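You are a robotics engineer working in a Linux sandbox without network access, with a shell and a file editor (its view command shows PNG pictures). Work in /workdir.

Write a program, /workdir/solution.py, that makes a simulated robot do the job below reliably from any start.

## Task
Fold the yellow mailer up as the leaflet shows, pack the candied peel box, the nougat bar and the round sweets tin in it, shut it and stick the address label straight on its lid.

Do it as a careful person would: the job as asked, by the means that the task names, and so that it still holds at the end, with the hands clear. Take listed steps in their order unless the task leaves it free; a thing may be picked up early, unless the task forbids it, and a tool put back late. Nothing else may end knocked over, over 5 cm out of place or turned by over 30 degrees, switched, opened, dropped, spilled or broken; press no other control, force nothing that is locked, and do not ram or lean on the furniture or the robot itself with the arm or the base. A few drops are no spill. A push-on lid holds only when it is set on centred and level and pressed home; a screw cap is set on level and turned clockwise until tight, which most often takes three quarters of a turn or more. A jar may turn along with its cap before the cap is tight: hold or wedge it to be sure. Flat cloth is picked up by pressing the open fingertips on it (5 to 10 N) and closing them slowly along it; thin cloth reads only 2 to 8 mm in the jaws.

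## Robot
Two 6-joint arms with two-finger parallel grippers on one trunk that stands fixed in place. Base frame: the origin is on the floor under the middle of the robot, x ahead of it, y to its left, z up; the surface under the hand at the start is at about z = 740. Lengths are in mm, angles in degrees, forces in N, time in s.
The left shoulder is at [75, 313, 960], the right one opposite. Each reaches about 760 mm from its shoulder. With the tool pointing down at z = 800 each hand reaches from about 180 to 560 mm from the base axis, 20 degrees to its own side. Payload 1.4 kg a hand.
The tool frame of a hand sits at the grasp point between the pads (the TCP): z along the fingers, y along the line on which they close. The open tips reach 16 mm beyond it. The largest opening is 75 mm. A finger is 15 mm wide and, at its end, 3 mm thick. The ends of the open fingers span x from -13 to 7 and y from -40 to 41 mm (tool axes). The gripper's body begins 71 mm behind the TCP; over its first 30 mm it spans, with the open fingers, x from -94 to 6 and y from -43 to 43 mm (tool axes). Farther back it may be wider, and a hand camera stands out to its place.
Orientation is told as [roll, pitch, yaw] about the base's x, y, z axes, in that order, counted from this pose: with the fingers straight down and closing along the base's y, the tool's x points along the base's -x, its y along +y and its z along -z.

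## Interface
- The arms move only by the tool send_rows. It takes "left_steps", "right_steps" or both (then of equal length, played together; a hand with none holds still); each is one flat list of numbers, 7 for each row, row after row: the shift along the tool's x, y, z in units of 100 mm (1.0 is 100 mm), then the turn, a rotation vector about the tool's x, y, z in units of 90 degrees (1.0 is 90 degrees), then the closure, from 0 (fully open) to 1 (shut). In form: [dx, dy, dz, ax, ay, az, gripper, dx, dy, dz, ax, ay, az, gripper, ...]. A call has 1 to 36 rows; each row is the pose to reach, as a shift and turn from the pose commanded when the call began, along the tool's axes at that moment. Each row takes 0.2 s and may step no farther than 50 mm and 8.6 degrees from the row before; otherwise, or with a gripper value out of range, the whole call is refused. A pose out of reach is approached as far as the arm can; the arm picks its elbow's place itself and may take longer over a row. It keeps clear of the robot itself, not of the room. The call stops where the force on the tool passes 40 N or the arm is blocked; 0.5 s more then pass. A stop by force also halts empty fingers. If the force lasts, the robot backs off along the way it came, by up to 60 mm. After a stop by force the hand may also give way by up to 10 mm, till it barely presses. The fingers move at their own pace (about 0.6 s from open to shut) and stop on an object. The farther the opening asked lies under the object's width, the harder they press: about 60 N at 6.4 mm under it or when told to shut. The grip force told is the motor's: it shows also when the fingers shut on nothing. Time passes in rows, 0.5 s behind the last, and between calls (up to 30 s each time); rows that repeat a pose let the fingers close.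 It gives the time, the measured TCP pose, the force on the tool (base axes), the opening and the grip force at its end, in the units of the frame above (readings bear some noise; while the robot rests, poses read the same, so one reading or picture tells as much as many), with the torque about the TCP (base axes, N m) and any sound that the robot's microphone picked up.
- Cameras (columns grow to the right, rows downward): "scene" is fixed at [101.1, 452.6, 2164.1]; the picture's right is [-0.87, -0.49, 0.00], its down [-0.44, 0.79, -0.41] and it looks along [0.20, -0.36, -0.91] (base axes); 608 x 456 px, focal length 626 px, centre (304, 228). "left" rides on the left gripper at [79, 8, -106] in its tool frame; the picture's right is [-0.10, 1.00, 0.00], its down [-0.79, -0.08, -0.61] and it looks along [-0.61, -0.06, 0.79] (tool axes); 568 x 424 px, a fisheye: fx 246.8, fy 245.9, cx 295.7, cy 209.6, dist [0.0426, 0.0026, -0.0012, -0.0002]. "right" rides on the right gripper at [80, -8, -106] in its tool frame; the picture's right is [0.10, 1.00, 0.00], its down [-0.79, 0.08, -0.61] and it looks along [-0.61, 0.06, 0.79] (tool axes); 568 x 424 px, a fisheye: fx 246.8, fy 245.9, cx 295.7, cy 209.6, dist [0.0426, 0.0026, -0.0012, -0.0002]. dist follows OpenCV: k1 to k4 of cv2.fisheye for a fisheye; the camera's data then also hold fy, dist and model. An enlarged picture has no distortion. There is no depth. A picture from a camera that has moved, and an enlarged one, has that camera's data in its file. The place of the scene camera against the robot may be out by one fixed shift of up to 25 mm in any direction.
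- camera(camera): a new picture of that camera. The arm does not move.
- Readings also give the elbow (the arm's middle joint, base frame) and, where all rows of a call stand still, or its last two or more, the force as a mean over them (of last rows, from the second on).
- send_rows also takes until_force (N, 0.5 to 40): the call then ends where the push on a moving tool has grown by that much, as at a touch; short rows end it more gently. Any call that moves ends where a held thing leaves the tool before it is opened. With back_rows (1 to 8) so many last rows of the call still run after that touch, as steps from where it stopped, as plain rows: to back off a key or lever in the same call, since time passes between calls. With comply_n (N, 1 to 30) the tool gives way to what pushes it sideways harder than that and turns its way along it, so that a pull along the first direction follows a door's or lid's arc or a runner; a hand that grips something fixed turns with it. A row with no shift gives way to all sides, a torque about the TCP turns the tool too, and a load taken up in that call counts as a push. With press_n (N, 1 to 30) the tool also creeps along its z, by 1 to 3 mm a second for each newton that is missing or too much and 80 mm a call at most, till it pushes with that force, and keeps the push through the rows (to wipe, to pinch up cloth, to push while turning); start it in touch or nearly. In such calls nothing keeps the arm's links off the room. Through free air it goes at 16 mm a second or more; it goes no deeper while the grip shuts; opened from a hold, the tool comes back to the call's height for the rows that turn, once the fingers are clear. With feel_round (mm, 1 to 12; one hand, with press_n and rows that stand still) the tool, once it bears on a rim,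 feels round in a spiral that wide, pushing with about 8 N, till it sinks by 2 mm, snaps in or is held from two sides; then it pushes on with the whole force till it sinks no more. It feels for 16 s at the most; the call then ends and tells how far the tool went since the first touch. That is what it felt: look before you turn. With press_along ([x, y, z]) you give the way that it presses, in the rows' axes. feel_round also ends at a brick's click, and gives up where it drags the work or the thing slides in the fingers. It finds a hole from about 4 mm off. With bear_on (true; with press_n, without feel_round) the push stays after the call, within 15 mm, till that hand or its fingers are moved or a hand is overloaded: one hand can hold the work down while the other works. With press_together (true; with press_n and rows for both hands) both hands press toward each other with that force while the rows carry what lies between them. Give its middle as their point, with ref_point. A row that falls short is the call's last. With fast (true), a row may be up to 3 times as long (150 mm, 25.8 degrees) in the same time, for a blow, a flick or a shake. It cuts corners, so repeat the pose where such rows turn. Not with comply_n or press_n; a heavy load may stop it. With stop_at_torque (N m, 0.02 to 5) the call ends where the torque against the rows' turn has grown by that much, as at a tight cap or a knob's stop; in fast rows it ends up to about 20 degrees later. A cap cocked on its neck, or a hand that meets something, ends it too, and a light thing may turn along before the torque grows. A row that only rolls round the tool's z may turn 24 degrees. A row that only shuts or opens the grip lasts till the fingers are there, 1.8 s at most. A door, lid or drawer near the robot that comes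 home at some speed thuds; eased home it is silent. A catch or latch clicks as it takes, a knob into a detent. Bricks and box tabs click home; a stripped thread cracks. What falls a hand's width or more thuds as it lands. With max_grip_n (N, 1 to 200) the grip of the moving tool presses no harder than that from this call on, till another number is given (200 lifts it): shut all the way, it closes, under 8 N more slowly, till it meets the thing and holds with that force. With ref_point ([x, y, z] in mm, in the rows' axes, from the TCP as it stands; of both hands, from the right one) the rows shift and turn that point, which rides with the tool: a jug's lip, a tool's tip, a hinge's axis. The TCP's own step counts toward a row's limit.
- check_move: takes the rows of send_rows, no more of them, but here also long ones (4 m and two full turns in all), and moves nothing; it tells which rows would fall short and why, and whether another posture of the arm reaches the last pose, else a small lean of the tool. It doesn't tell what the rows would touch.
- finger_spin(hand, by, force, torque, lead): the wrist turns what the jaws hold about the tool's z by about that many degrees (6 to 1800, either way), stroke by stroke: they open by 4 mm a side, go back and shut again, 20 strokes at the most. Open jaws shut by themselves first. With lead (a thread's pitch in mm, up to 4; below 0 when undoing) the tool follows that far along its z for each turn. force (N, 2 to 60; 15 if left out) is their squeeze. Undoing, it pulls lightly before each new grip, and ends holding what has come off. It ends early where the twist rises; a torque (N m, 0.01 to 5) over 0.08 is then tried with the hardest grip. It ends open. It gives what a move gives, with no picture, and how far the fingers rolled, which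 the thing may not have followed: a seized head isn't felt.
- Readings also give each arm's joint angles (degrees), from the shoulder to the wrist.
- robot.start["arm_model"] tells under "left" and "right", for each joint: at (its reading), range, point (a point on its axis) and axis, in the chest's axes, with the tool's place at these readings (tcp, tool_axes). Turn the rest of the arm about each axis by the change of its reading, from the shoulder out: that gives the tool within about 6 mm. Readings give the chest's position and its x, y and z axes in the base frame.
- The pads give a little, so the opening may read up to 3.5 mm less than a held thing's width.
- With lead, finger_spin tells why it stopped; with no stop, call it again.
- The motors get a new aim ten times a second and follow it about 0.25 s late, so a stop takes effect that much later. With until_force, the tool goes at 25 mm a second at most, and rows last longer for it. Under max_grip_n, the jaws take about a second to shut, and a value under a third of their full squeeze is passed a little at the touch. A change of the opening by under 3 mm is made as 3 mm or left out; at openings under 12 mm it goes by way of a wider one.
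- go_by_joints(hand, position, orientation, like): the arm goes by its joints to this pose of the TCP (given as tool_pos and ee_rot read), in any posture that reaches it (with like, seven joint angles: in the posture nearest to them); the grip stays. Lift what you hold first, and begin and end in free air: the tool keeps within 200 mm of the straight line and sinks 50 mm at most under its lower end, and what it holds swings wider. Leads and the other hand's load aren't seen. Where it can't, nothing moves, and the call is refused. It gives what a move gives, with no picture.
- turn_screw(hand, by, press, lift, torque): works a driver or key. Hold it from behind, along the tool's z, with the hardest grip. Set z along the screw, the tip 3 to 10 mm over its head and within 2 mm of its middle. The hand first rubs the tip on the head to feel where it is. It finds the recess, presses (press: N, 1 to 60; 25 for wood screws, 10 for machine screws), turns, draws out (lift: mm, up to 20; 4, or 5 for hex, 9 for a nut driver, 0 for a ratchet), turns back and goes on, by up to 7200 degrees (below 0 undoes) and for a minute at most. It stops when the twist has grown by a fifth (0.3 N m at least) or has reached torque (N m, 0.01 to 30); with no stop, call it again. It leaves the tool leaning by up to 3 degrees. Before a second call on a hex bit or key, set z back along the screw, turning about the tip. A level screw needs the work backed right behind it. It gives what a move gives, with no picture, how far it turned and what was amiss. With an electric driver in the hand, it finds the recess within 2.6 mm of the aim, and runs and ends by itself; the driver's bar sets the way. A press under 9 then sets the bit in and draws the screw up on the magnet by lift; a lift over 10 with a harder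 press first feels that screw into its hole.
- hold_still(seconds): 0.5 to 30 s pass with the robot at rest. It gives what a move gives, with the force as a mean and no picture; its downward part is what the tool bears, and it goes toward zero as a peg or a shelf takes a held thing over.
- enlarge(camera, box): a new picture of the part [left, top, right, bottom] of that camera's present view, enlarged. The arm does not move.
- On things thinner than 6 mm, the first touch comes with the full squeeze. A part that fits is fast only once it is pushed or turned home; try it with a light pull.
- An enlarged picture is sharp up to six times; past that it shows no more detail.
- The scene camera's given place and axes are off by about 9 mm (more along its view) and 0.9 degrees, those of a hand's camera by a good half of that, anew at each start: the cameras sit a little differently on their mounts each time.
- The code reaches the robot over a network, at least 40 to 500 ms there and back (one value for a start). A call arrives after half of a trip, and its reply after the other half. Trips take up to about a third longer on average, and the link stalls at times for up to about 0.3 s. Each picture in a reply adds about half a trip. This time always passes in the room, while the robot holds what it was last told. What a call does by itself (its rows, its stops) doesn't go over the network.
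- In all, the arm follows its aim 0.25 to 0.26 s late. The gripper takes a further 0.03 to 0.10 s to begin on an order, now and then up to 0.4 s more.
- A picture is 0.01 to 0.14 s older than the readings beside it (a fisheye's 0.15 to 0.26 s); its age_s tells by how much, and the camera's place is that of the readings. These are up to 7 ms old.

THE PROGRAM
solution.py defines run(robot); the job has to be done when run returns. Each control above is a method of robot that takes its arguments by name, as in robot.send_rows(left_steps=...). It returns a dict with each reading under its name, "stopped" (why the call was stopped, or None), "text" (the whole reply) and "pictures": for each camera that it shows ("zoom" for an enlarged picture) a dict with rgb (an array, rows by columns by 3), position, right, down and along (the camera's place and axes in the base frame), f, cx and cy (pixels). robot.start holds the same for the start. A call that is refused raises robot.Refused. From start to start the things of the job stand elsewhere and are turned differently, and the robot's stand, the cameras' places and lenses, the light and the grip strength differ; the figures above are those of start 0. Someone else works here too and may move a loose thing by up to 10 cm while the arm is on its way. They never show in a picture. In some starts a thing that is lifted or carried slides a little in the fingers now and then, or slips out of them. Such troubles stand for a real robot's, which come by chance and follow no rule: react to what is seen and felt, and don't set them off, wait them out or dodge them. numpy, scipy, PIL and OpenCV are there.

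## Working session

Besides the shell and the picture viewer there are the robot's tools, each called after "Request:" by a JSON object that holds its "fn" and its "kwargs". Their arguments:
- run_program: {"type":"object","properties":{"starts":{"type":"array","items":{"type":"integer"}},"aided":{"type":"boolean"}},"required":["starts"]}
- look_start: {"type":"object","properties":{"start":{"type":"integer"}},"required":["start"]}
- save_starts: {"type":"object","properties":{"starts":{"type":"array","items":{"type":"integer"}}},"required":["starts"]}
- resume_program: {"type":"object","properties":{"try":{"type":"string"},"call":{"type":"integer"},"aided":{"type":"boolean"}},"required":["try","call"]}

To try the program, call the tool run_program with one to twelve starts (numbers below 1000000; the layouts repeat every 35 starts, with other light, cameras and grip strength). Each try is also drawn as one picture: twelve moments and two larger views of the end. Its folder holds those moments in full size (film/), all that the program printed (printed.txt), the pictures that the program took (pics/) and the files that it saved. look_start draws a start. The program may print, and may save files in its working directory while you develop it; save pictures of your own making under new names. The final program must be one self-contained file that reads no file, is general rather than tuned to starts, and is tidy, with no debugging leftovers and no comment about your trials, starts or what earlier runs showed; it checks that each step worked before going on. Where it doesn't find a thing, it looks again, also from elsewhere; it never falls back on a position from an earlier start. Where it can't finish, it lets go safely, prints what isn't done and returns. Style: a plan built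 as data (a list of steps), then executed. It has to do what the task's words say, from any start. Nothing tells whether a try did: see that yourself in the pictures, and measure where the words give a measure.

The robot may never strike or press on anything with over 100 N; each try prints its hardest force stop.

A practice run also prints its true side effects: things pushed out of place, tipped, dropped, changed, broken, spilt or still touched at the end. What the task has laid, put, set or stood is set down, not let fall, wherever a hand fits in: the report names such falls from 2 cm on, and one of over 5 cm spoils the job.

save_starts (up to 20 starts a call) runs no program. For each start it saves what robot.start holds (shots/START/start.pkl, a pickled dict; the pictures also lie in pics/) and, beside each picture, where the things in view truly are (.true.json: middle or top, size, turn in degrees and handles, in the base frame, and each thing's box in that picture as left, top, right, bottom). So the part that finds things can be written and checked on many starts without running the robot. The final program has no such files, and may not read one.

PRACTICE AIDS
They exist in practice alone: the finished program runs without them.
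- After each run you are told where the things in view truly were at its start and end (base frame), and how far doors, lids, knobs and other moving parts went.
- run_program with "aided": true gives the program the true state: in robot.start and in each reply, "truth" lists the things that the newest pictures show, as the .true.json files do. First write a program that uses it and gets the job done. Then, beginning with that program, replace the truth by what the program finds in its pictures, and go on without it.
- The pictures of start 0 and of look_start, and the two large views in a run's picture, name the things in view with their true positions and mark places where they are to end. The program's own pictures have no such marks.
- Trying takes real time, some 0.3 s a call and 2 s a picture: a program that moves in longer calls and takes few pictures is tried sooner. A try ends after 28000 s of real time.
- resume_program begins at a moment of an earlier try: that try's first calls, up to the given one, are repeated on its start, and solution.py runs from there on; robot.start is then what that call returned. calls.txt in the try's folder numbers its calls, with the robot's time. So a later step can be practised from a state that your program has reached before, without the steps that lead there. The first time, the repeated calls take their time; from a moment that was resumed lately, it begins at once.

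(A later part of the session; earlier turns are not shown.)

```bash
cd /workdir; cat dev/kin.py dev/ctl.py dev/harness.py
```

```text
import numpy as np, cv2
from scipy.spatial.transform import Rotation as Rot
from scipy.optimize import least_squares

DOWN = np.diag([-1., 1., -1.])
SIDE = {'left': -1, 'right': 1}
LIMITS = np.array([[-148, 173], [-88, 118], [2, 175], [-88, 88], [2, 178], [-118, 118]], float)


def rot(axis, degrees):
    axis = np.asarray(axis, float)
    return Rot.from_rotvec(axis / np.linalg.norm(axis) * degrees, degrees=True).as_matrix()


def rpy2R(rpy):
    return Rot.from_euler('xyz', rpy, degrees=True).as_matrix() @ DOWN


def R2rpy(R):
    return Rot.from_matrix(R @ DOWN).as_euler('xyz', degrees=True)


def rigid(R=np.eye(3), p=(0, 0, 0)):
    T = np.eye(4)
    T[:3, :3], T[:3, 3] = R, p
    return T


def twist(x):
    """Rigid motion from a shift (mm) and a rotation vector (degrees)."""
    return rigid(Rot.from_rotvec(np.radians(x[3:6])).as_matrix(), x[:3])


def untwist(T):
    return np.r_[T[:3, 3], Rot.from_matrix(T[:3, :3]).as_rotvec(degrees=True)]


def apply(T, X):
    return np.asarray(X, float) @ T[:3, :3].T + T[:3, 3]


inv = np.linalg.inv


def arm_frames(hand, q):
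    """Points and axes of the six joints, and the tool's pose, in the base frame."""
    s = SIDE[hand]
    points = np.array([[60, 0, 0], [80, 0, 0], [80, 0, 264], [20, 0, 509], [20, 0, 583], [20, 0, 583.]]) + [0, -300 * s, 960]
    axes = np.array([[0, 0, s], [0, 1, 0], [0, 1, 0], [0, 1, 0], [s, 0, 0], [0, 1, 0.]])
    T, P, A = np.eye(4), [], []
    for p, a, angle in zip(points, axes, np.radians(q)):
        P.append(apply(T, p))
        A.append(T[:3, :3] @ a)
        R = cv2.Rodrigues(a * angle)[0]
        T = T @ rigid(R, p - R @ p)
    tool = rigid(np.array([[1, 0, 0], [0, 0, s], [0, -s, 0.]]), [64, -133.7 * s, 1543])
    return np.array(P), np.array(A), T @ tool


def arm_joints(hand, T):
    """Joint angles of the elbow-up posture for a tool pose, or None where the arm is too short."""
    s = SIDE[hand]
    wrist = apply(T, [-44, 0, -166.3]) - [60, -300 * s, 960]
    heading = np.arctan2(wrist[1], wrist[0])
    out, across = np.array([np.cos(heading), np.sin(heading), 0]), np.array([-np.sin(heading), np.cos(heading), 0])
    z = T[:3, 2]
    pitch = np.arctan2(z @ out, z[2])
    if pitch < -0.5:
        pitch += 2 * np.pi
    q5 = np.arccos(np.clip(s * (z @ across), -1, 1))
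    r, h = wrist @ out - 20 - 74 * np.sin(pitch), wrist[2] - 74 * np.cos(pitch)
    upper, fore, crank = 264., np.hypot(245, 60), np.arctan2(60, 245)
    c = (r * r + h * h - upper ** 2 - fore ** 2) / (2 * upper * fore)
    if abs(c) > 1:
        return None
    bend = np.arccos(c)
    q2 = np.arctan2(r, h) - np.arctan2(fore * np.sin(bend), upper + fore * np.cos(bend))
    q3 = bend + crank
    q = np.degrees([s * heading, q2, q3, pitch - q2 - q3, q5, 0])
    R = arm_frames(hand, q)[2][:3, :3].T @ T[:3, :3]
    q[5] = s * np.degrees(np.arctan2(R[1, 0], R[0, 0]))
    return q


def joint_margin(hand, T):
    q = arm_joints(hand, T)
    return -99. if q is None else float(np.min(np.minimum(q - LIMITS[:, 0], LIMITS[:, 1] - q)))
from vis import *
import re
from collections import namedtuple

HANDS = ('left', 'right')
STIFFNESS = np.radians([80, 80, 80, 10, 10, 10.])      # N m a degree
FRICTION = np.array([0.3, 1.0, 0.65, 0.75, 0.6, 0.55])    # degrees by which each joint trails its order


OPEN = 75.
Way = namedtuple('Way', 'pose force gap', defaults=((0, 0, 0), None))     # where to be, how to push there, the jaws' opening


class Trouble(Exception):
    """A step that can't be carried on."""


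def gravity(hand, q):
    """Torque (N m) that the arm's own weight puts on each joint."""
    P, A, T = arm_frames(hand, q)
    masses = [(1.4, (P[1] + P[2]) / 2, 1), (1.0, (P[2] + P[3]) / 2, 2), (0.4, (P[3] + P[4]) / 2, 3), (0.35, P[4], 4),
              (0.65, apply(T, [-35, 0, -95]), 5)]
    return np.array([sum(9.81e-3 * m * ((c - P[j])[0] * A[j, 1] - (c - P[j])[1] * A[j, 0]) for m, c, k in masses if k >= j)
                     for j in range(6)])


def between(A, B, t):
    d = untwist(inv(A) @ B)
    return A @ twist(d * t)


def distance(A, B):
    d = untwist(inv(A) @ B)
    return np.linalg.norm(d[:3]), np.linalg.norm(d[3:])


TIP = np.array([0, 0, 16.])
BULK = np.array([(87, 0, -117, 26), (-44, 0, -166, 55), (-44, 0, -110, 32), *[(x, y, -64, 10) for x in (-90, 0) for y in (-55, 55)]])   # balls round a hand
DECK = np.array([(40, 0, 872), (120, 410, 22)])       # its middle and half its size


class Arm:
    """One arm: what it reads, where its tool truly is, and what it was last told."""

    def __init__(self, hand, reply):
        self.hand = hand
        self.offset, self.flex, self.play = np.zeros(6), np.array([0, .1, .1, .8, .8, 0]), 0.25
        self.mount = np.eye(4)
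        self.heading = np.zeros(6)
        self.slack, self.q = 0., None
        self.read(reply)
        self.told = self.reading.copy()
        self.goal, self.force, self.gap, self.point = self.pose, np.zeros(3), OPEN, TIP

    def read(self, reply):
        self.reading = rigid(rpy2R(reply[self.hand + '_ee_rot']), reply[self.hand + '_tool_pos'])
        self.width = reply[self.hand + '_grip_width']
        q = np.delete(reply[self.hand + '_joint angles'], 2)
        fine = arm_joints(self.hand, self.reading)
        q = fine if fine is not None and np.abs(fine - q).max() < 0.3 else q
        if self.q is not None:
            self.slack = float(np.clip(self.slack + (q[0] - self.q[0]) / 0.25, -1, 1))
        self.q = q

    def restart(self):
        """After a call that was cut short, the motors aim at where the arm stands."""
        self.force, self.heading = np.zeros(3), np.zeros(6)
        self.told, self.goal = self.reading.copy(), self.pose
        self.ordered = self.aimed = self.q.copy()

    def error(self, q, slack):
        """True joint angles less the read ones, in free air."""
        return self.offset + self.flex * gravity(self.hand, q) - np.eye(6)[0] * self.play * slack

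    def torque(self, q, force):
        """What each joint has to give (N m) for this push of the tool."""
        P, A, T = arm_frames(self.hand, q)
        return np.sum(np.cross(apply(T, self.point) - P, force) * A, 1) * 1e-3

    @property
    def pose(self):
        return arm_frames(self.hand, self.q + self.error(self.q, self.slack) - self.flex * self.torque(self.q, self.force))[2]

    @property
    def tip(self):
        return apply(self.pose, TIP)

    def margin(self, T):
        """What is left at a true pose to the nearest joint limit (degrees) or to the robot's deck (mm)."""
        q = arm_joints(self.hand, T)
        if q is None:
            return -99.
        parts = np.vstack([apply(T, BULK[:, :3]), arm_frames(self.hand, q)[0][3]])
        deck = np.linalg.norm(np.maximum(np.abs(parts - DECK[0]) - DECK[1], 0), axis=1) - np.r_[BULK[:, 3], 45]
        q = q - self.offset
        return float(min(*(np.minimum(q - LIMITS[:, 0], LIMITS[:, 1] - q) - [0, 0, 16, 0, 0, 0]), *deck))

    def orders(self, ways):
        """Poses to tell the motors, so that the tool passes these true poses and pushes with these forces."""
        out, at, heading, slack = [], self.q.copy(), self.heading.copy(), self.slack
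        for T, force, _ in ways:
            true = arm_joints(self.hand, T)
            if true is None:
                raise Trouble(f'the {self.hand} arm is too short for its path')
            q = true - self.error(true, slack)
            if abs(q[0] - at[0]) > 0.3:
                slack = np.sign(q[0] - at[0])
                q = true - self.error(true, slack)
            moved = np.abs(q - at) > 0.12
            heading = np.where(moved, np.sign(q - at), heading)
            at = np.where(moved, q, at)
            give = self.torque(true, force) * (1 / STIFFNESS + self.flex)
            order = np.clip(q + heading * FRICTION + give, LIMITS[:, 0] + 4, LIMITS[:, 1] - 4)
            out.append(arm_frames(self.hand, order)[2])
        self.heading, self.aimed, self.ordered = heading, q, order
        return out


class Rig:
    """Both arms and the cameras."""

    def __init__(self, robot):
        self.robot, self.reply = robot, robot.start
        self.arm = {h: Arm(h, robot.start) for h in HANDS}
        self.scene = View(robot.start['pictures']['scene'])
        self.heard = []

    def take(self, reply):
        self.reply = reply
        for arm in self.arm.values():
            arm.read(reply)

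    def wait(self, seconds):
        self.take(self.robot.hold_still(seconds=seconds))

    def move(self, speed=150., settle=0, options=None, again=True, **paths):
        """Take the tools through waypoints (one, or a list): each a true pose, or a Way."""
        dense = {}
        for h, path in paths.items():
            arm = self.arm[h]
            ways = [Way(arm.goal, arm.force, arm.gap)]
            for way in path if isinstance(path, list) else [path]:
                way = way if isinstance(way, Way) else Way(way)
                ways.append(way._replace(force=np.array(way.force, float), gap=ways[-1].gap if way.gap is None else way.gap))
            costs = [max(d / speed, a / min(speed / 3, 32), np.linalg.norm(p.force - q.force) / 20, abs(p.gap - q.gap) / 100) / 0.2
                     for p, q in zip(ways, ways[1:]) for d, a in [distance(p.pose, q.pose)]]
            dense[h] = (ways, np.r_[0, np.cumsum(np.maximum(costs, 1e-6))])
        count = max(int(np.ceil(marks[-1] - 1e-3)) for _, marks in dense.values()) or 1
        rows = {}
        for h, (ways, marks) in dense.items():
            rows[h] = []
            for t in np.interp(np.linspace(0, marks[-1], count + 1)[1:], marks, np.arange(len(ways))):
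                k = min(int(t), len(ways) - 2)
                p, q, t = ways[k], ways[k + 1], t - k
                gap = p.gap + t * (q.gap - p.gap)
                rows[h].append(Way(between(p.pose, q.pose, t), p.force + t * (q.force - p.force), q.gap if gap < 12 else gap))
        rest = self.play(rows, settle, options or {})
        if rest and again:
            self.move(min(speed, 100) / 2, settle, options, False, **rest)
        elif rest:
            raise Trouble('a hand met something in its way')

    def play(self, rows, settle, options):
        """Send the rows; where a stop on force cuts them short, tell which are left."""
        told = {h: self.arm[h].orders(ways) for h, ways in rows.items()}
        last, steps = {h: self.arm[h].told for h in rows}, []
        for k in range(len(next(iter(rows.values())))):
            n = max(int(max(d / 48, a / 8.3)) + 1 for d, a in (distance(last[h], told[h][k]) for h in rows))
            steps += [{h: (between(last[h], told[h][k], (i + 1) / n), rows[h][k].gap, k) for h in rows} for i in range(n)]
            last = {h: told[h][k] for h in rows}
        steps += [steps[-1]] * settle
        for h, ways in rows.items():
            self.arm[h].goal, self.arm[h].force, self.arm[h].gap = ways[-1]
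        for first in range(0, len(steps), 36):
            part = steps[first:first + 36]
            self.take(self.robot.send_rows(**options, **{
                h + '_steps': [float(x) for step in part for x in (*untwist(inv(self.arm[h].told) @ step[h][0]) / [100, 100, 100, 90, 90, 90],
                                                                   np.clip(1 - step[h][1] / OPEN, 0, 1))] for h in rows}))
            for h in rows:
                self.arm[h].told = part[-1][h][0]
            short = [h for h in HANDS if self.reply['stopped'] or f'{h} hand out of reach' in self.reply['text']]
            holding = {h: Way(a.goal, a.force) for h, a in self.arm.items() if h in short and h not in rows and a.force.any()}
            for h in short:
                self.arm[h].restart()
            row = re.search(r'row (\d+).*passed its limit', self.reply['stopped'] or '')
            if holding:
                self.move(30, again=False, **holding)
            if short:
                return row and {h: rows[h][part[max(int(row[1]) - 2, 0)][h][2]:] for h in rows}

    def trim(self, hand, gain=1.):
        """In free air and at rest: learn what the motors were truly told from where the arm has got to."""
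        arm = self.arm[hand]
        arm.told = arm_frames(hand, arm.ordered + gain * (arm.q - arm.aimed))[2]

    def reach(self, speed=150., within=1.5, **paths):
        """Move through free air, and correct till the fingertips are there."""
        self.move(speed, 2, **paths)
        paths = {h: self.arm[h].goal for h in paths}
        for _ in range(3):
            misses = {h: np.linalg.norm(self.arm[h].tip - apply(T, TIP)) for h, T in paths.items()}
            if max(misses.values()) > max(within, 25):
                raise Trouble('a hand met something in its way')
            for h in paths:
                self.trim(h)
            paths = {h: T for h, T in paths.items() if misses[h] > within or distance(self.arm[h].pose, T)[1] > max(within, 1.5)}
            if not paths:
                return
            self.move(speed, 1, **paths)

    def route(self, hand, *poses):
        """Poses on the way through these ones, with the joints turning evenly between them."""
        joints = [arm_joints(hand, T) for T in (self.arm[hand].goal, *poses)]
        if any(q is None for q in joints):
            raise Trouble(f'the {hand} arm is too short for its path')
        return [arm_frames(hand, a + (b - a) * t)[2] for a, b in zip(joints, joints[1:]) for t in np.linspace(0, 1, 9)[1:]]

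    def look(self, camera, box=None):
        """A new picture, with the camera where it truly is."""
        if box is None:
            view = View(self.robot.camera(camera=camera)['pictures'][camera])
        else:
            view = View(self.robot.enlarge(camera=camera, box=[int(x) for x in box])['pictures']['zoom'])
        if camera == 'scene':
            view.pose = self.scene.pose.copy()
        else:
            arm = self.arm[camera]
            view.pose = arm.pose @ arm.told_mount @ arm.mount
        return view

    def zoom(self, points, margin=10):
        """The scene camera's picture of the part where these points lie."""
        px = self.scene.project(points)
        height, width = self.scene.rgb.shape[:2]
        low, high = np.clip(px.min(0) - margin, 0, [width - 40, height - 40]), np.clip(px.max(0) + margin, 40, [width, height])
        return self.look('scene', [*low, *high])


def tool_pose(tip, along, straight):
    """Tool pose with the fingertips' middle at `tip`, the fingers `along`, and their straight edge (the camera's side) toward `straight`."""
    z = np.asarray(along, float) / np.linalg.norm(along)
    x = np.asarray(straight, float) - z * (np.asarray(straight, float) @ z)
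    x /= np.linalg.norm(x)
    return rigid(np.array([x, np.cross(z, x), z]).T, np.asarray(tip, float) - 16 * z)


def park_pose(hand):
    return tool_pose([230, -470 * SIDE[hand], 960], [0, 0, -1], [-1, 0, 0])


def survey_poses(arm, blank):
    """Poses from which a hand's camera sees the flat blank, with the joints well spread."""
    s, poses = SIDE[arm.hand], []
    out = blank[:3, 3] - [60, -300 * s, TABLE]
    out /= np.linalg.norm(out)
    across = np.cross([0, 0, s], out)
    for ahead, aside, height, lean, tilt, spin in [(-70, -60, 150, 0, 0, -40), (-110, 10, 90, 35, -20, -10), (-20, -70, 80, 25, 30, 50),
                                                   (20, 0, 110, 10, 0, 0), (40, 60, 90, 40, 15, 30), (-40, 80, 100, 15, -25, -45),
                                                   (-60, 20, 70, 50, 20, -20), (-30, -30, 130, 0, -10, 80)]:
        R = rot(out, -s * tilt) @ rot(np.cross(out, [0, 0, 1]), lean) @ rot([0, 0, s], spin)
        T = tool_pose(blank[:3, 3] + ahead * out + aside * across + [0, 0, height], R @ [0, 0, -1], R @ -out)
        if arm.margin(T) > 8:
            poses.append(T)
    return poses


def calibrate(rig, blank, sights, tips):
    """Fit both arms' errors, the hand cameras' mounts and the blank's pose to what the cameras saw."""
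    loads = [gravity(h, q) for h, q, _, _ in sights]
    usual = np.r_[np.zeros(6), [.1, .1, .8, .8], .25, np.zeros(6)]
    spread = np.r_[np.full(6, 2.), [.08, .15, .6, .6], .1, [4, 4, 10, .7, .7, .7]]

    def unpack(x):
        for h, part in zip(HANDS, x[3:].reshape(2, -1)):
            arm, p = rig.arm[h], usual + spread * part
            arm.offset, arm.flex, arm.play, arm.mount = p[:6], np.r_[0, p[6:10], 0], p[10], twist(p[11:])
        return blank @ twist([x[0] * 20, x[1] * 20, 0, 0, 0, x[2] * 1.5])

    def misfits(x):
        T, out = unpack(x), []
        for (h, q, slack, camera), load in zip(sights, loads):
            arm = rig.arm[h]
            model = arm_frames(h, q + arm.offset + arm.flex * load - np.eye(6)[0] * arm.play * slack)[2]
            out.append(untwist(inv(model) @ T @ camera @ inv(arm.told_mount @ arm.mount)))
        return np.array(out)

    def errors(x):
        out = [np.ravel(misfits(x) / [1.2, 1.2, 1.2, .3, .3, .3]), x]
        for h, view, points, px in tips:
            arm = rig.arm[h]
            out.append(np.ravel(view.project(points, arm.told_mount @ arm.mount) - px) / 1.)
        return np.concatenate(out)

    x = least_squares(errors, np.zeros(3 + 2 * len(usual)), loss='soft_l1', f_scale=2., max_nfev=12).x
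    return unpack(x), np.linalg.norm(misfits(x)[:, :3], axis=1)


def survey(rig):
    """Find the flat blank, and use it as a target to calibrate the arms and the cameras."""
    rig.reach(220, 30, **{h: park_pose(h) for h in HANDS})
    view = rig.look('scene')
    blank, score = find_blank(view)
    rig.scene.pose = fit_camera(view, blank, (8, 4, 2))[0]
    view = rig.zoom(apply(blank, np.c_[OUTLINE, 0 * OUTLINE[:, 0]]))
    rig.scene.pose, misfit, seen = fit_camera(view, blank, (6, 3, 2))
    sights, tips = [], []
    for h in HANDS:
        arm, closeups = rig.arm[h], []
        for T in survey_poses(arm, blank):
            rig.move(220, 4, **{h: T})
            raw = View(rig.robot.camera(camera=h)['pictures'][h])
            arm.told_mount = inv(arm.reading) @ raw.told
            pose, misfit, seen = fit_camera(raw, blank, (40, 25, 12, 6, 3, 2))
            if seen.sum() > 70 and np.median(np.abs(misfit)) < 0.7:
                sights.append((h, arm.q.copy(), arm.slack, inv(blank) @ pose))
            if len(closeups) < 3:
                closeups.append(View(rig.robot.enlarge(camera=h, box=[206, 130, 386, 260])['pictures']['zoom']))
        close = closeups[0]
        close.pose, close.bright = arm.told_mount, np.max([c.bright for c in closeups], 0)
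        found = fingertips(close, np.eye(4), arm.width)
        if found:
            tips.append((h, close, *found))
        rig.trim(h)
        rig.move(220, **{h: [between(arm.goal, park_pose(h), 0.4) + rigid(np.zeros((3, 3)), [0, 0, 40]) - np.diag([0, 0, 0, 1]), park_pose(h)]})
    placed, misfit = calibrate(rig, blank, sights, tips)
    rig.scene.pose = placed @ inv(blank) @ rig.scene.pose
    for arm in rig.arm.values():
        arm.goal = arm.pose
    rig.box = placed
    rig.debug = dict(sights=sights, tips=[(h, a, b) for h, _, a, b in tips], misfit=misfit)


def hand_pose(tip, straight, u=0., v=0., point=TIP):
    """Tool pose with its `point` at `tip` and its body leaning by these angles toward +u and +v."""
    T = tool_pose(tip, [-np.tan(np.radians(u)), -np.tan(np.radians(v)), -1], straight)
    return T @ rigid(p=TIP - np.asarray(point))


def aim(tip, side, lean, azimuth=0., roll=0., point=TIP):
    """Tool pose with its `point` at `tip`, leaning toward that side (1: +u) and from there by `azimuth` toward +v; its camera is toward
    the robot, and `roll` turns the camera up."""
    R = rot([0, 0, side], azimuth) @ rot([0, side, 0], lean) @ rot([0, 0, -side], roll)
    return tool_pose(tip, R @ [0, 0, -1], R @ [0, -1, 0]) @ rigid(p=TIP - np.asarray(point))
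"""Dev only: logs calls, saves the rig's state after each step so a try can be resumed."""
import pickle, os, glob, time, traceback, numpy as np
np.set_printoptions(suppress=True, linewidth=220, precision=1)
LOG = None
def log(*a):
    print(*a, file=LOG, flush=True)
SHORT = {'front wall':'F','back wall':'B','right front ear':'rfe','left front ear':'lfe','right back ear':'rbe','left back ear':'lbe','right outer wall':'rO','left outer wall':'lO',
 'right wall top':'rT','left wall top':'lT','right inner wall':'rI','left inner wall':'lI','right lid wing':'rW','left lid wing':'lW'}
def angles(truth):
    out = []
    for t in truth or []:
        n = t['name'].replace('yellow mailer ', '')
        if 'now' in t and abs(t['now']) > 0.15: out.append(f"{SHORT.get(n, n)}={t['now']:.{int(abs(t['now'])<10)}f}")
        if t['name'] == 'yellow mailer': out.append(f"box={t['centre']},{t['yaw']},t{t['tilt']}")
    return ' '.join(sorted(out))
class Spy:
    def __init__(s, robot, n=0):
        s._r, s.n, s.start, s.Refused, s.truth, s.t = robot, n, robot.start, robot.Refused, robot.start.get('truth'), 0
    def __getattr__(s, name):
        f = getattr(s._r, name)
        def call(**kw):
            s.n += 1
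            r = f(**kw)
            s.truth = r.get('truth', s.truth); s.t = r.get('time_s', s.t)
            extra = [l for l in r['text'].split('\n') if not l.startswith(('time_s', 'left_', 'right_', 'chest', 'left joints', 'right joints', 'taken')) and 'times; it has' not in l and not l.startswith(('stops so far', 'stopped in row'))]
            if extra or r['stopped']: log(f'   !{s.n} {name}', r['stopped'], extra)
            return r
        return call
def start(robot, Rig, state=None):
    global LOG
    LOG = open('log.txt', 'w')
    if state:
        run, n = state
        rig = pickle.load(open(glob.glob(f'/workdir/runs/{run}*/state_{n}.pkl')[0], 'rb'))
        rig.robot = Spy(robot, n)
        for a in rig.arm.values(): a.__dict__.setdefault('point', np.array([0, 0, 16.])); a.__dict__.setdefault('gap', 75 * (1 - a.__dict__.get('grip', 0)))
    else:
        rig = Rig(Spy(robot))
    return rig
def save(rig, name=''):
    spy = rig.robot; rig.robot = None; reply = rig.reply
    rig.reply = {k: v for k, v in reply.items() if k not in ('pictures', 'truth')}
    rig.view = rig.votes = None
    pickle.dump(rig, open(f'state_{spy.n}.pkl', 'wb')); rig.robot = spy
    log(f'== {name} call {spy.n} t={spy.t}', angles(spy.truth))
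def note(rig, name='', hands=('left', 'right')):
    B = np.linalg.inv(rig.box); s = ''
    for h in hands:
        a = rig.arm[h]; p = B @ a.pose; g = B @ a.goal; tip = p[:3, :3] @ a.point + p[:3, 3]; lean = np.degrees(np.arctan2(-p[:2, 2], -p[2, 2]))
        s += f" {h[0]}:{tip} e{tip - (g[:3, 3] + g[:3, :3] @ a.point)} L{lean.round()} w{a.width:.1f} f{np.linalg.norm(rig.reply[h + '_force']):.0f}"
    record(rig)
    log(f'{rig.robot.n} {name}{s} |', angles(rig.robot.truth))
DATA = []
def record(rig):
    r = rig.reply
    DATA.append({h: dict(told=a.told.copy(), q=a.q.copy(), F=r.get(h + '_mean force', r[h + '_force']), M=r[h + '_wrist_torque']) for h, a in rig.arm.items()})
    pickle.dump(DATA, open('data.pkl', 'wb'))
def snap(rig, name, half=200, centre=(0, 40, 40), hands=()):
    import cv2
    from kin import apply
    c = np.array(centre); 
    v = rig.zoom(apply(rig.box, [c + [a * half, b * half * .8, 0] for a in (-1, 1) for b in (-1, 1)]), 0)
    ims = [v.rgb] + [cv2.resize(rig.look(h).rgb, (611, 456)) for h in hands]
    im = np.ascontiguousarray(np.hstack(ims)[:, :, ::-1]); cv2.putText(im, f'{rig.robot.n} {name}', (5, 18), 0, .6, (255, 255, 255), 2)
    cv2.imwrite(f'snap_{rig.robot.n:04d}.png', im)
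    note(rig, name)
def overlay(rig, name='', hands=()):
    import cv2
    v, m = rig.view, rig.mailer
    im = np.ascontiguousarray(v.rgb[:, :, ::-1]).copy()
    for c in m.corners(m.state): cv2.polylines(im, [np.round(v.project(c) * 16).astype(np.int32)], True, (255, 60, 0), 1, cv2.LINE_AA, 4)
    im = np.hstack([cv2.resize(im, (608, 456))] + [cv2.resize(rig.look(h).rgb[:, :, ::-1], (611, 456)) for h in hands])
    cv2.putText(im, f'{rig.robot.n} {name}', (5, 18), 0, .6, (255, 255, 255), 2)
    cv2.imwrite(f'snap_{rig.robot.n:04d}.png', im)
def seen(rig, name='', pic=True, hands=(), **spans):
    from mailer import locate
    t = time.process_time(); q = locate(rig, **spans); s = rig.mailer.state
    log(f'{rig.robot.n} SEE {name} {q} {time.process_time()-t:.1f}s', ' '.join(f'{k}={s[k]:.1f}' for k in ['x', 'y', 'yaw', *spans]), '|', angles(rig.robot.truth))
    if pic: overlay(rig, name, hands)
def attach(rig):
    from mailer import Mailer, colour_split
    from kin import apply
    rig.mailer = Mailer(rig.box)
    rig.split = colour_split(rig.zoom(np.vstack(rig.mailer.corners(rig.mailer.state)), 14), rig.mailer); log('split', rig.split)
```

```bash
cd /workdir; cat dev/fold.py
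```

```text
from mailer import *
from harness import note, log, snap, seen, save

HAND = {1: 'right', -1: 'left'}
UP = np.array([0, 0, 1.])


def placed(rig, ways):
    """Waypoints given in the mailer's frame, in the base frame."""
    ways = [w if isinstance(w, Way) else Way(w) for w in ways]
    return [w._replace(pose=rig.box @ w.pose, force=rig.box[:3, :3] @ np.array(w.force, float)) for w in ways]


def go(rig, side, ways, speed=70, settle=0, **options):
    rig.move(speed, settle, options, **{HAND[side]: placed(rig, ways)})


def raised(T, height):
    return rigid(p=[0, 0, height]) @ T


def fly(rig, side, pose, gap, height=60, within=1.5):
    """Go through free air to a pose in the mailer's frame, coming down from `height` above it."""
    hand = HAND[side]
    T = rig.box @ pose
    rig.move(220, **{hand: [Way(P, gap=gap) for P in rig.route(hand, raised(T, height))]})
    rig.reach(110, within, **{hand: T})


def leave(rig, side, height=70, out=30):
    arm = rig.arm[HAND[side]]
    rig.move(120, **{arm.hand: [arm.goal, rigid(p=rig.box[:3, 0] * side * out + UP * height) @ arm.goal]})


def park(rig, *sides):
    rig.move(250, **{HAND[side]: rig.route(HAND[side], park_pose(HAND[side])) for side in sides})


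def room(rig, side, poses):
    return min(rig.arm[HAND[side]].margin(rig.box @ T) for T in poses)


def hold(rig, side, u, v, gap, force=22, lean=35, back=0):
    """Press the card on the table with both fingertips."""
    arm = rig.arm[HAND[side]]
    arm.point = np.array([6, 0, 16.])
    at = lambda z: hand_pose([u, v, z], [side, 0, 0], side * lean, back, arm.point)
    fly(rig, side, at(22), gap, within=2.5)
    go(rig, side, [at(1), Way(at(1), -force * UP)], 30)


def hold_flap(rig, side, v=0, force=24):
    """Press the flat side wall on the table, clear of all that the front and back walls sweep."""
    rig.arm[HAND[side]].point = TIP
    at = lambda z: aim([side * 155, v, z], side, 28)
    fly(rig, side, at(28), 0, within=2.5)
    go(rig, side, [at(3), Way(at(3), -force * UP)], 30)


def shift(rig, x, y, yaw, ends, span=143.5, squeeze=3.):
    """Slide the blank to this pose between the fingertips of both hands, each at the front (-1) or back (1) edge of a side wall."""
    target = flat_pose(x, y, yaw)
    at = lambda side, off, z: hand_pose([side * (span + off), ends[side] * (57.5 + off), z], [side, 0, 0])
    push = lambda side: np.array([-side * squeeze, -ends[side] * 1.5, -4])
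    for hand in HANDS:
        rig.arm[hand].point = TIP
    rig.move(220, **{hand: [Way(P, gap=0) for P in rig.route(hand, rig.box @ at(side, 7, 90))] for side, hand in HAND.items()})
    rig.reach(110, 2.5, **{hand: rig.box @ at(side, 7, 18) for side, hand in HAND.items()})
    rig.move(28, 1, **{hand: placed(rig, [at(side, 7, 0), Way(at(side, 7, 0), -4 * UP), Way(at(side, 0, 0), push(side))]) for side, hand in HAND.items()})
    note(rig, 'pressed')
    paths = {hand: [] for hand in HANDS}
    for t in (0.05, 0.25, 0.5, 0.75, 1):
        T = between(rig.box, target, t)
        for side, hand in HAND.items():
            way = apply(target, at(side, 0, 0)[:3, 3]) - apply(rig.box, at(side, 0, 0)[:3, 3])
            paths[hand].append(Way(T @ at(side, 0, 0), T[:3, :3] @ push(side) + 1.3 * way / max(np.linalg.norm(way), 8)))
    rig.move(45, 2, **paths)
    rig.mailer.state.update(x=x, y=y, yaw=yaw)
    rig.box = target
    note(rig, 'shifted')
    rig.move(90, **{hand: placed(rig, [at(side, 5, 1), at(side, 12, 40), raised(at(side, 12, 100), 0)]) for side, hand in HAND.items()})


def peel(rig, sides, pivot, out, straight, squeeze, weight, top=55):
    """Raise a flat flap: one fingertip holds the card at the crease, the other finger's pad takes the flap's edge along.
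    The places are given for the right hand; of `sides`, the hand does it that can lean farthest."""
    def pose(side, lean, z=CARD):
        way, edge = np.array([side * out[0], out[1], 0.]), np.array([side * straight[0], straight[1], 0.])
        inner = np.array([0, -(OPEN / 2 + 1.2) * np.sign(np.cross(-UP, edge) @ way), 16])
        return hand_pose([side * pivot[0], pivot[1], z], edge, *(-lean * way[:2]), inner), inner, way
    top, _, side = max((lean, min(room(rig, s, [pose(s, -2)[0], pose(s, lean)[0]]), 99), s) for s in sides for lean in range(20, top + 1, 5)
                       if lean == 20 or room(rig, s, [pose(s, -2)[0], pose(s, lean)[0]]) > 7)
    arm, at = rig.arm[HAND[side]], lambda lean, z=CARD: pose(side, lean, z)[0]
    _, inner, way = pose(side, 0)
    push = -weight * UP - 2 * way
    arm.point = inner * [1, 0.4, 1]
    fly(rig, side, at(-2, 22), OPEN, within=1.)
    go(rig, side, [Way(at(-2), -2 * UP), Way(at(-2), -0.7 * weight * UP)], 30, 1)
    note(rig, 'down', [arm.hand])
    go(rig, side, [Way(at(-2), push, 0)], 30, 4, max_grip_n=squeeze)
    arm.point = inner
    note(rig, 'shut', [arm.hand])
    if arm.width > 58:
        go(rig, side, [Way(at(lean), push) for lean in np.linspace(0, top, 6)], 45, 2)
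    held = arm.width > 58
    note(rig, f'top {top}', [arm.hand])
    rig.move(40, 1, {'max_grip_n': 200}, **{arm.hand: Way(arm.goal, arm.force, OPEN)})
    leave(rig, side, 60, 0)
    park(rig, side)
    return held


def polar(angle, r):
    return r * np.cos(np.radians(angle)), r * np.sin(np.radians(angle))


def back_wall_pose(side, angle):
    """The shut fingers behind the lid: at first under its far corner, and once it is upright with their tips on its face."""
    along = np.interp(angle, [15, 50, 90, 130], [178, 164, 146, 118])
    behind = np.interp(angle, [15, 50, 90, 130], [40, 31, 7, 6])
    (a, b), (c, d) = polar(angle, along), polar(angle - 90, behind)
    return aim([side * np.interp(angle, [15, 35], [50, 38]), 54 + a + c + np.interp(angle, [15, 75], [17, 0]), b + d + 1.4], side,
               np.interp(angle, [15, 35, 100, 160], [42, 50, 50, 35]), np.interp(angle, [30, 75], [-30, 0]), np.interp(angle, [110, 160], [0, 50]))


def fold_back_wall(rig, side, top):
    arm = rig.arm[HAND[side]]
    arm.point = TIP
    at = lambda u, z: aim([side * u, 251, z], side, 40, -30)
    fly(rig, side, at(86, 9), 0, 110, 2.5)
    go(rig, side, [at(60, 8)], 50); note(rig, 'under', [arm.hand])
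    for a in (20, 35, 50, 70, 90, 110, 130, top):
        go(rig, side, [back_wall_pose(side, b) for b in (a - 10, a) if b > 15], 90, 1); note(rig, f'B{a}')
        if a in (50, 90, top): snap(rig, f'B{a}', 260)
    back = [back_wall_pose(side, a) for a in np.linspace(top, 100, 5)]
    go(rig, side, back + [aim([side * 60, 85, 150], side, 50), aim([side * 175, 100, 170], side, 50)], 110); note(rig, 'off')


def front_wall_way(side, angle):
    """The outer finger's pad on the front wall's edge, and from upright on its tip on the wall's face."""
    v, z = np.array([np.interp(angle, [8, 20, 40, 60, 90, 120, 150, 170], row) for row in
                     ([-126, -122, -110, -90, -57, -27, -5, 2], [2.5, 13, 35, 51, 56, 52, 32, 12])])
    gap = np.interp(angle, [110, 150], [36, 14])
    return Way(hand_pose([-side * 35, v, z], [side, 0, 0], side * 28, np.interp(angle, [0, 90], [-18, -12]), [6, side * gap / 2, 16]), gap=gap)


def fold_front_wall(rig, side, top, start):
    arm = rig.arm[HAND[side]]
    arm.point = np.array([6, side * 18, 16.])
    first = front_wall_way(side, start)
    fly(rig, side, rigid(p=[0, -14, 0]) @ raised(first.pose, max(6 - apply(first.pose, arm.point)[2], 0)), first.gap, 70, 2)
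    note(rig, 'beside', [arm.hand])
    for a in (start, 40, 60, 90, 120, 150, top):
        go(rig, side, [front_wall_way(side, a)._replace(force=(0, *polar(90 - a, 2.5)) if a > 45 else (0, 2, 1.5))], 60, 1); note(rig, f'F{a}')
        if a in (90, top): snap(rig, f'F{a}', 260)
    go(rig, side, [front_wall_way(side, a) for a in (150, 120, 90)] + [rigid(p=[0, -25, 30]) @ front_wall_way(side, 90).pose], 90); note(rig, 'off')
    leave(rig, side, 50, 60)


def push_away(rig, x):
    """Push the blank away from the robot by the raised ends of its side walls."""
    at = lambda side, v, z: hand_pose([side * 224, v, z], [side, 0, 0])
    far = x - rig.box[0, 3]
    for hand in HANDS:
        rig.arm[hand].point = TIP
    rig.move(220, **{hand: [Way(P, gap=0) for P in rig.route(hand, rig.box @ at(side, -64, 90))] for side, hand in HAND.items()})
    rig.reach(110, 1.5, **{hand: rig.box @ at(side, -64, 7) for side, hand in HAND.items()})
    rig.move(50, 2, **{hand: placed(rig, [at(side, far - 53, 7)]) for side, hand in HAND.items()})
    rig.move(120, **{hand: placed(rig, [at(side, far - 62, 12), at(side, far - 66, 110)]) for side, hand in HAND.items()})
    rig.mailer.state['x'] = x
    rig.box = rig.mailer.pose


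EAR_PATH = {-1: [(121, -80, 18, -5), (121, -64, 18, -5), (118, -50, 21, -9), (107, -33, 24, -14), (90, -22, 25, -18), (71, -20, 25, -18), (60, -27, 24, -18), (53, -39, 22, -18)],
            1: [(121, 80, 18, 0), (121, 64, 18, 0), (118, 49, 22, 0), (107, 32, 25, -12), (90, 22, 26, -25), (71, 22, 26, -35), (60, 30, 25, -42), (53, 41, 23, -42)]}


def fold_ear(rig, side, end):
    """Sweep an ear round with the shut fingers, far enough for it to stay square to its wall."""
    arm = rig.arm[HAND[side]]
    arm.point = TIP
    poses = [aim([side * u, v, z], side, 50, turn) for u, v, z, turn in EAR_PATH[end]]
    ways = [Way(B, 1.5 * (B - A)[:3, 3] * [1, 1, 0] / np.linalg.norm((B - A)[:3, 3])) for A, B in zip(poses, poses[1:])]
    outside = rigid(p=[side * 35, 0, 28]) @ poses[0]
    fly(rig, side, outside, 0, 60, 4)
    rig.reach(90, 2.5, **{arm.hand: rig.box @ poses[0]})
    for k in (0, 2, 4):
        go(rig, side, ways[k:k + 2], 70, 1); note(rig, f'ear {k}', [arm.hand])
    go(rig, side, ways[6:], 60, 4); note(rig, 'ear top', [arm.hand])
    go(rig, side, poses[:3:-1] + [aim([side * 125, end * 5, 50], side, 50, -15), aim([side * 175, 0, 85], side, 50, -5)], 110); note(rig, 'ear off', [arm.hand])


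ROLL_PATH = [(247, 7, 20, 0), (235, 7, 20, 0), (225, 24, 28, 0), (201, 53, 40, 0), (169, 91, 45, 0), (122, 116, 45, 30), (80, 120, 45, 50), (58, 112, 42, 56), (44, 95, 35, 60),
             (40, 74, 25, 60), (44, 52, 13, 52), (56, 36, 5, 38), (70, 29, 0, 23)]


def roll_way(side, u, z, lean, gap):
    return Way(hand_pose([side * u, -3, z], [0, -1, 0], side * lean, -20, [0, side * gap / 2, 16]), gap=gap)


def roll_side(rig, side):
    """Raise a side wall, roll its inner wall over the ears and pinch the tabs into their slots."""
    arm = rig.arm[HAND[side]]
    arm.point = TIP
    ways = [roll_way(side, *p) for p in ROLL_PATH]
    fly(rig, side, ways[0].pose, 0, 70, 1.5)
    for k in range(1, len(ways)):
        d = np.subtract(ROLL_PATH[k], ROLL_PATH[k - 1])[:2]
        go(rig, side, [ways[k]._replace(force=1.2 * np.array([side * d[0], 0, d[1]]) / np.linalg.norm(d))], 60, 1); note(rig, f'{ROLL_PATH[k]}', [arm.hand])
        if k in (6, 9, 12): snap(rig, f'roll {k}', 220, hands=[arm.hand])
    go(rig, side, [roll_way(side, 84.9, 27, 0, 0)], 40, 5, max_grip_n=40); snap(rig, 'shut', 220, hands=[arm.hand])
```

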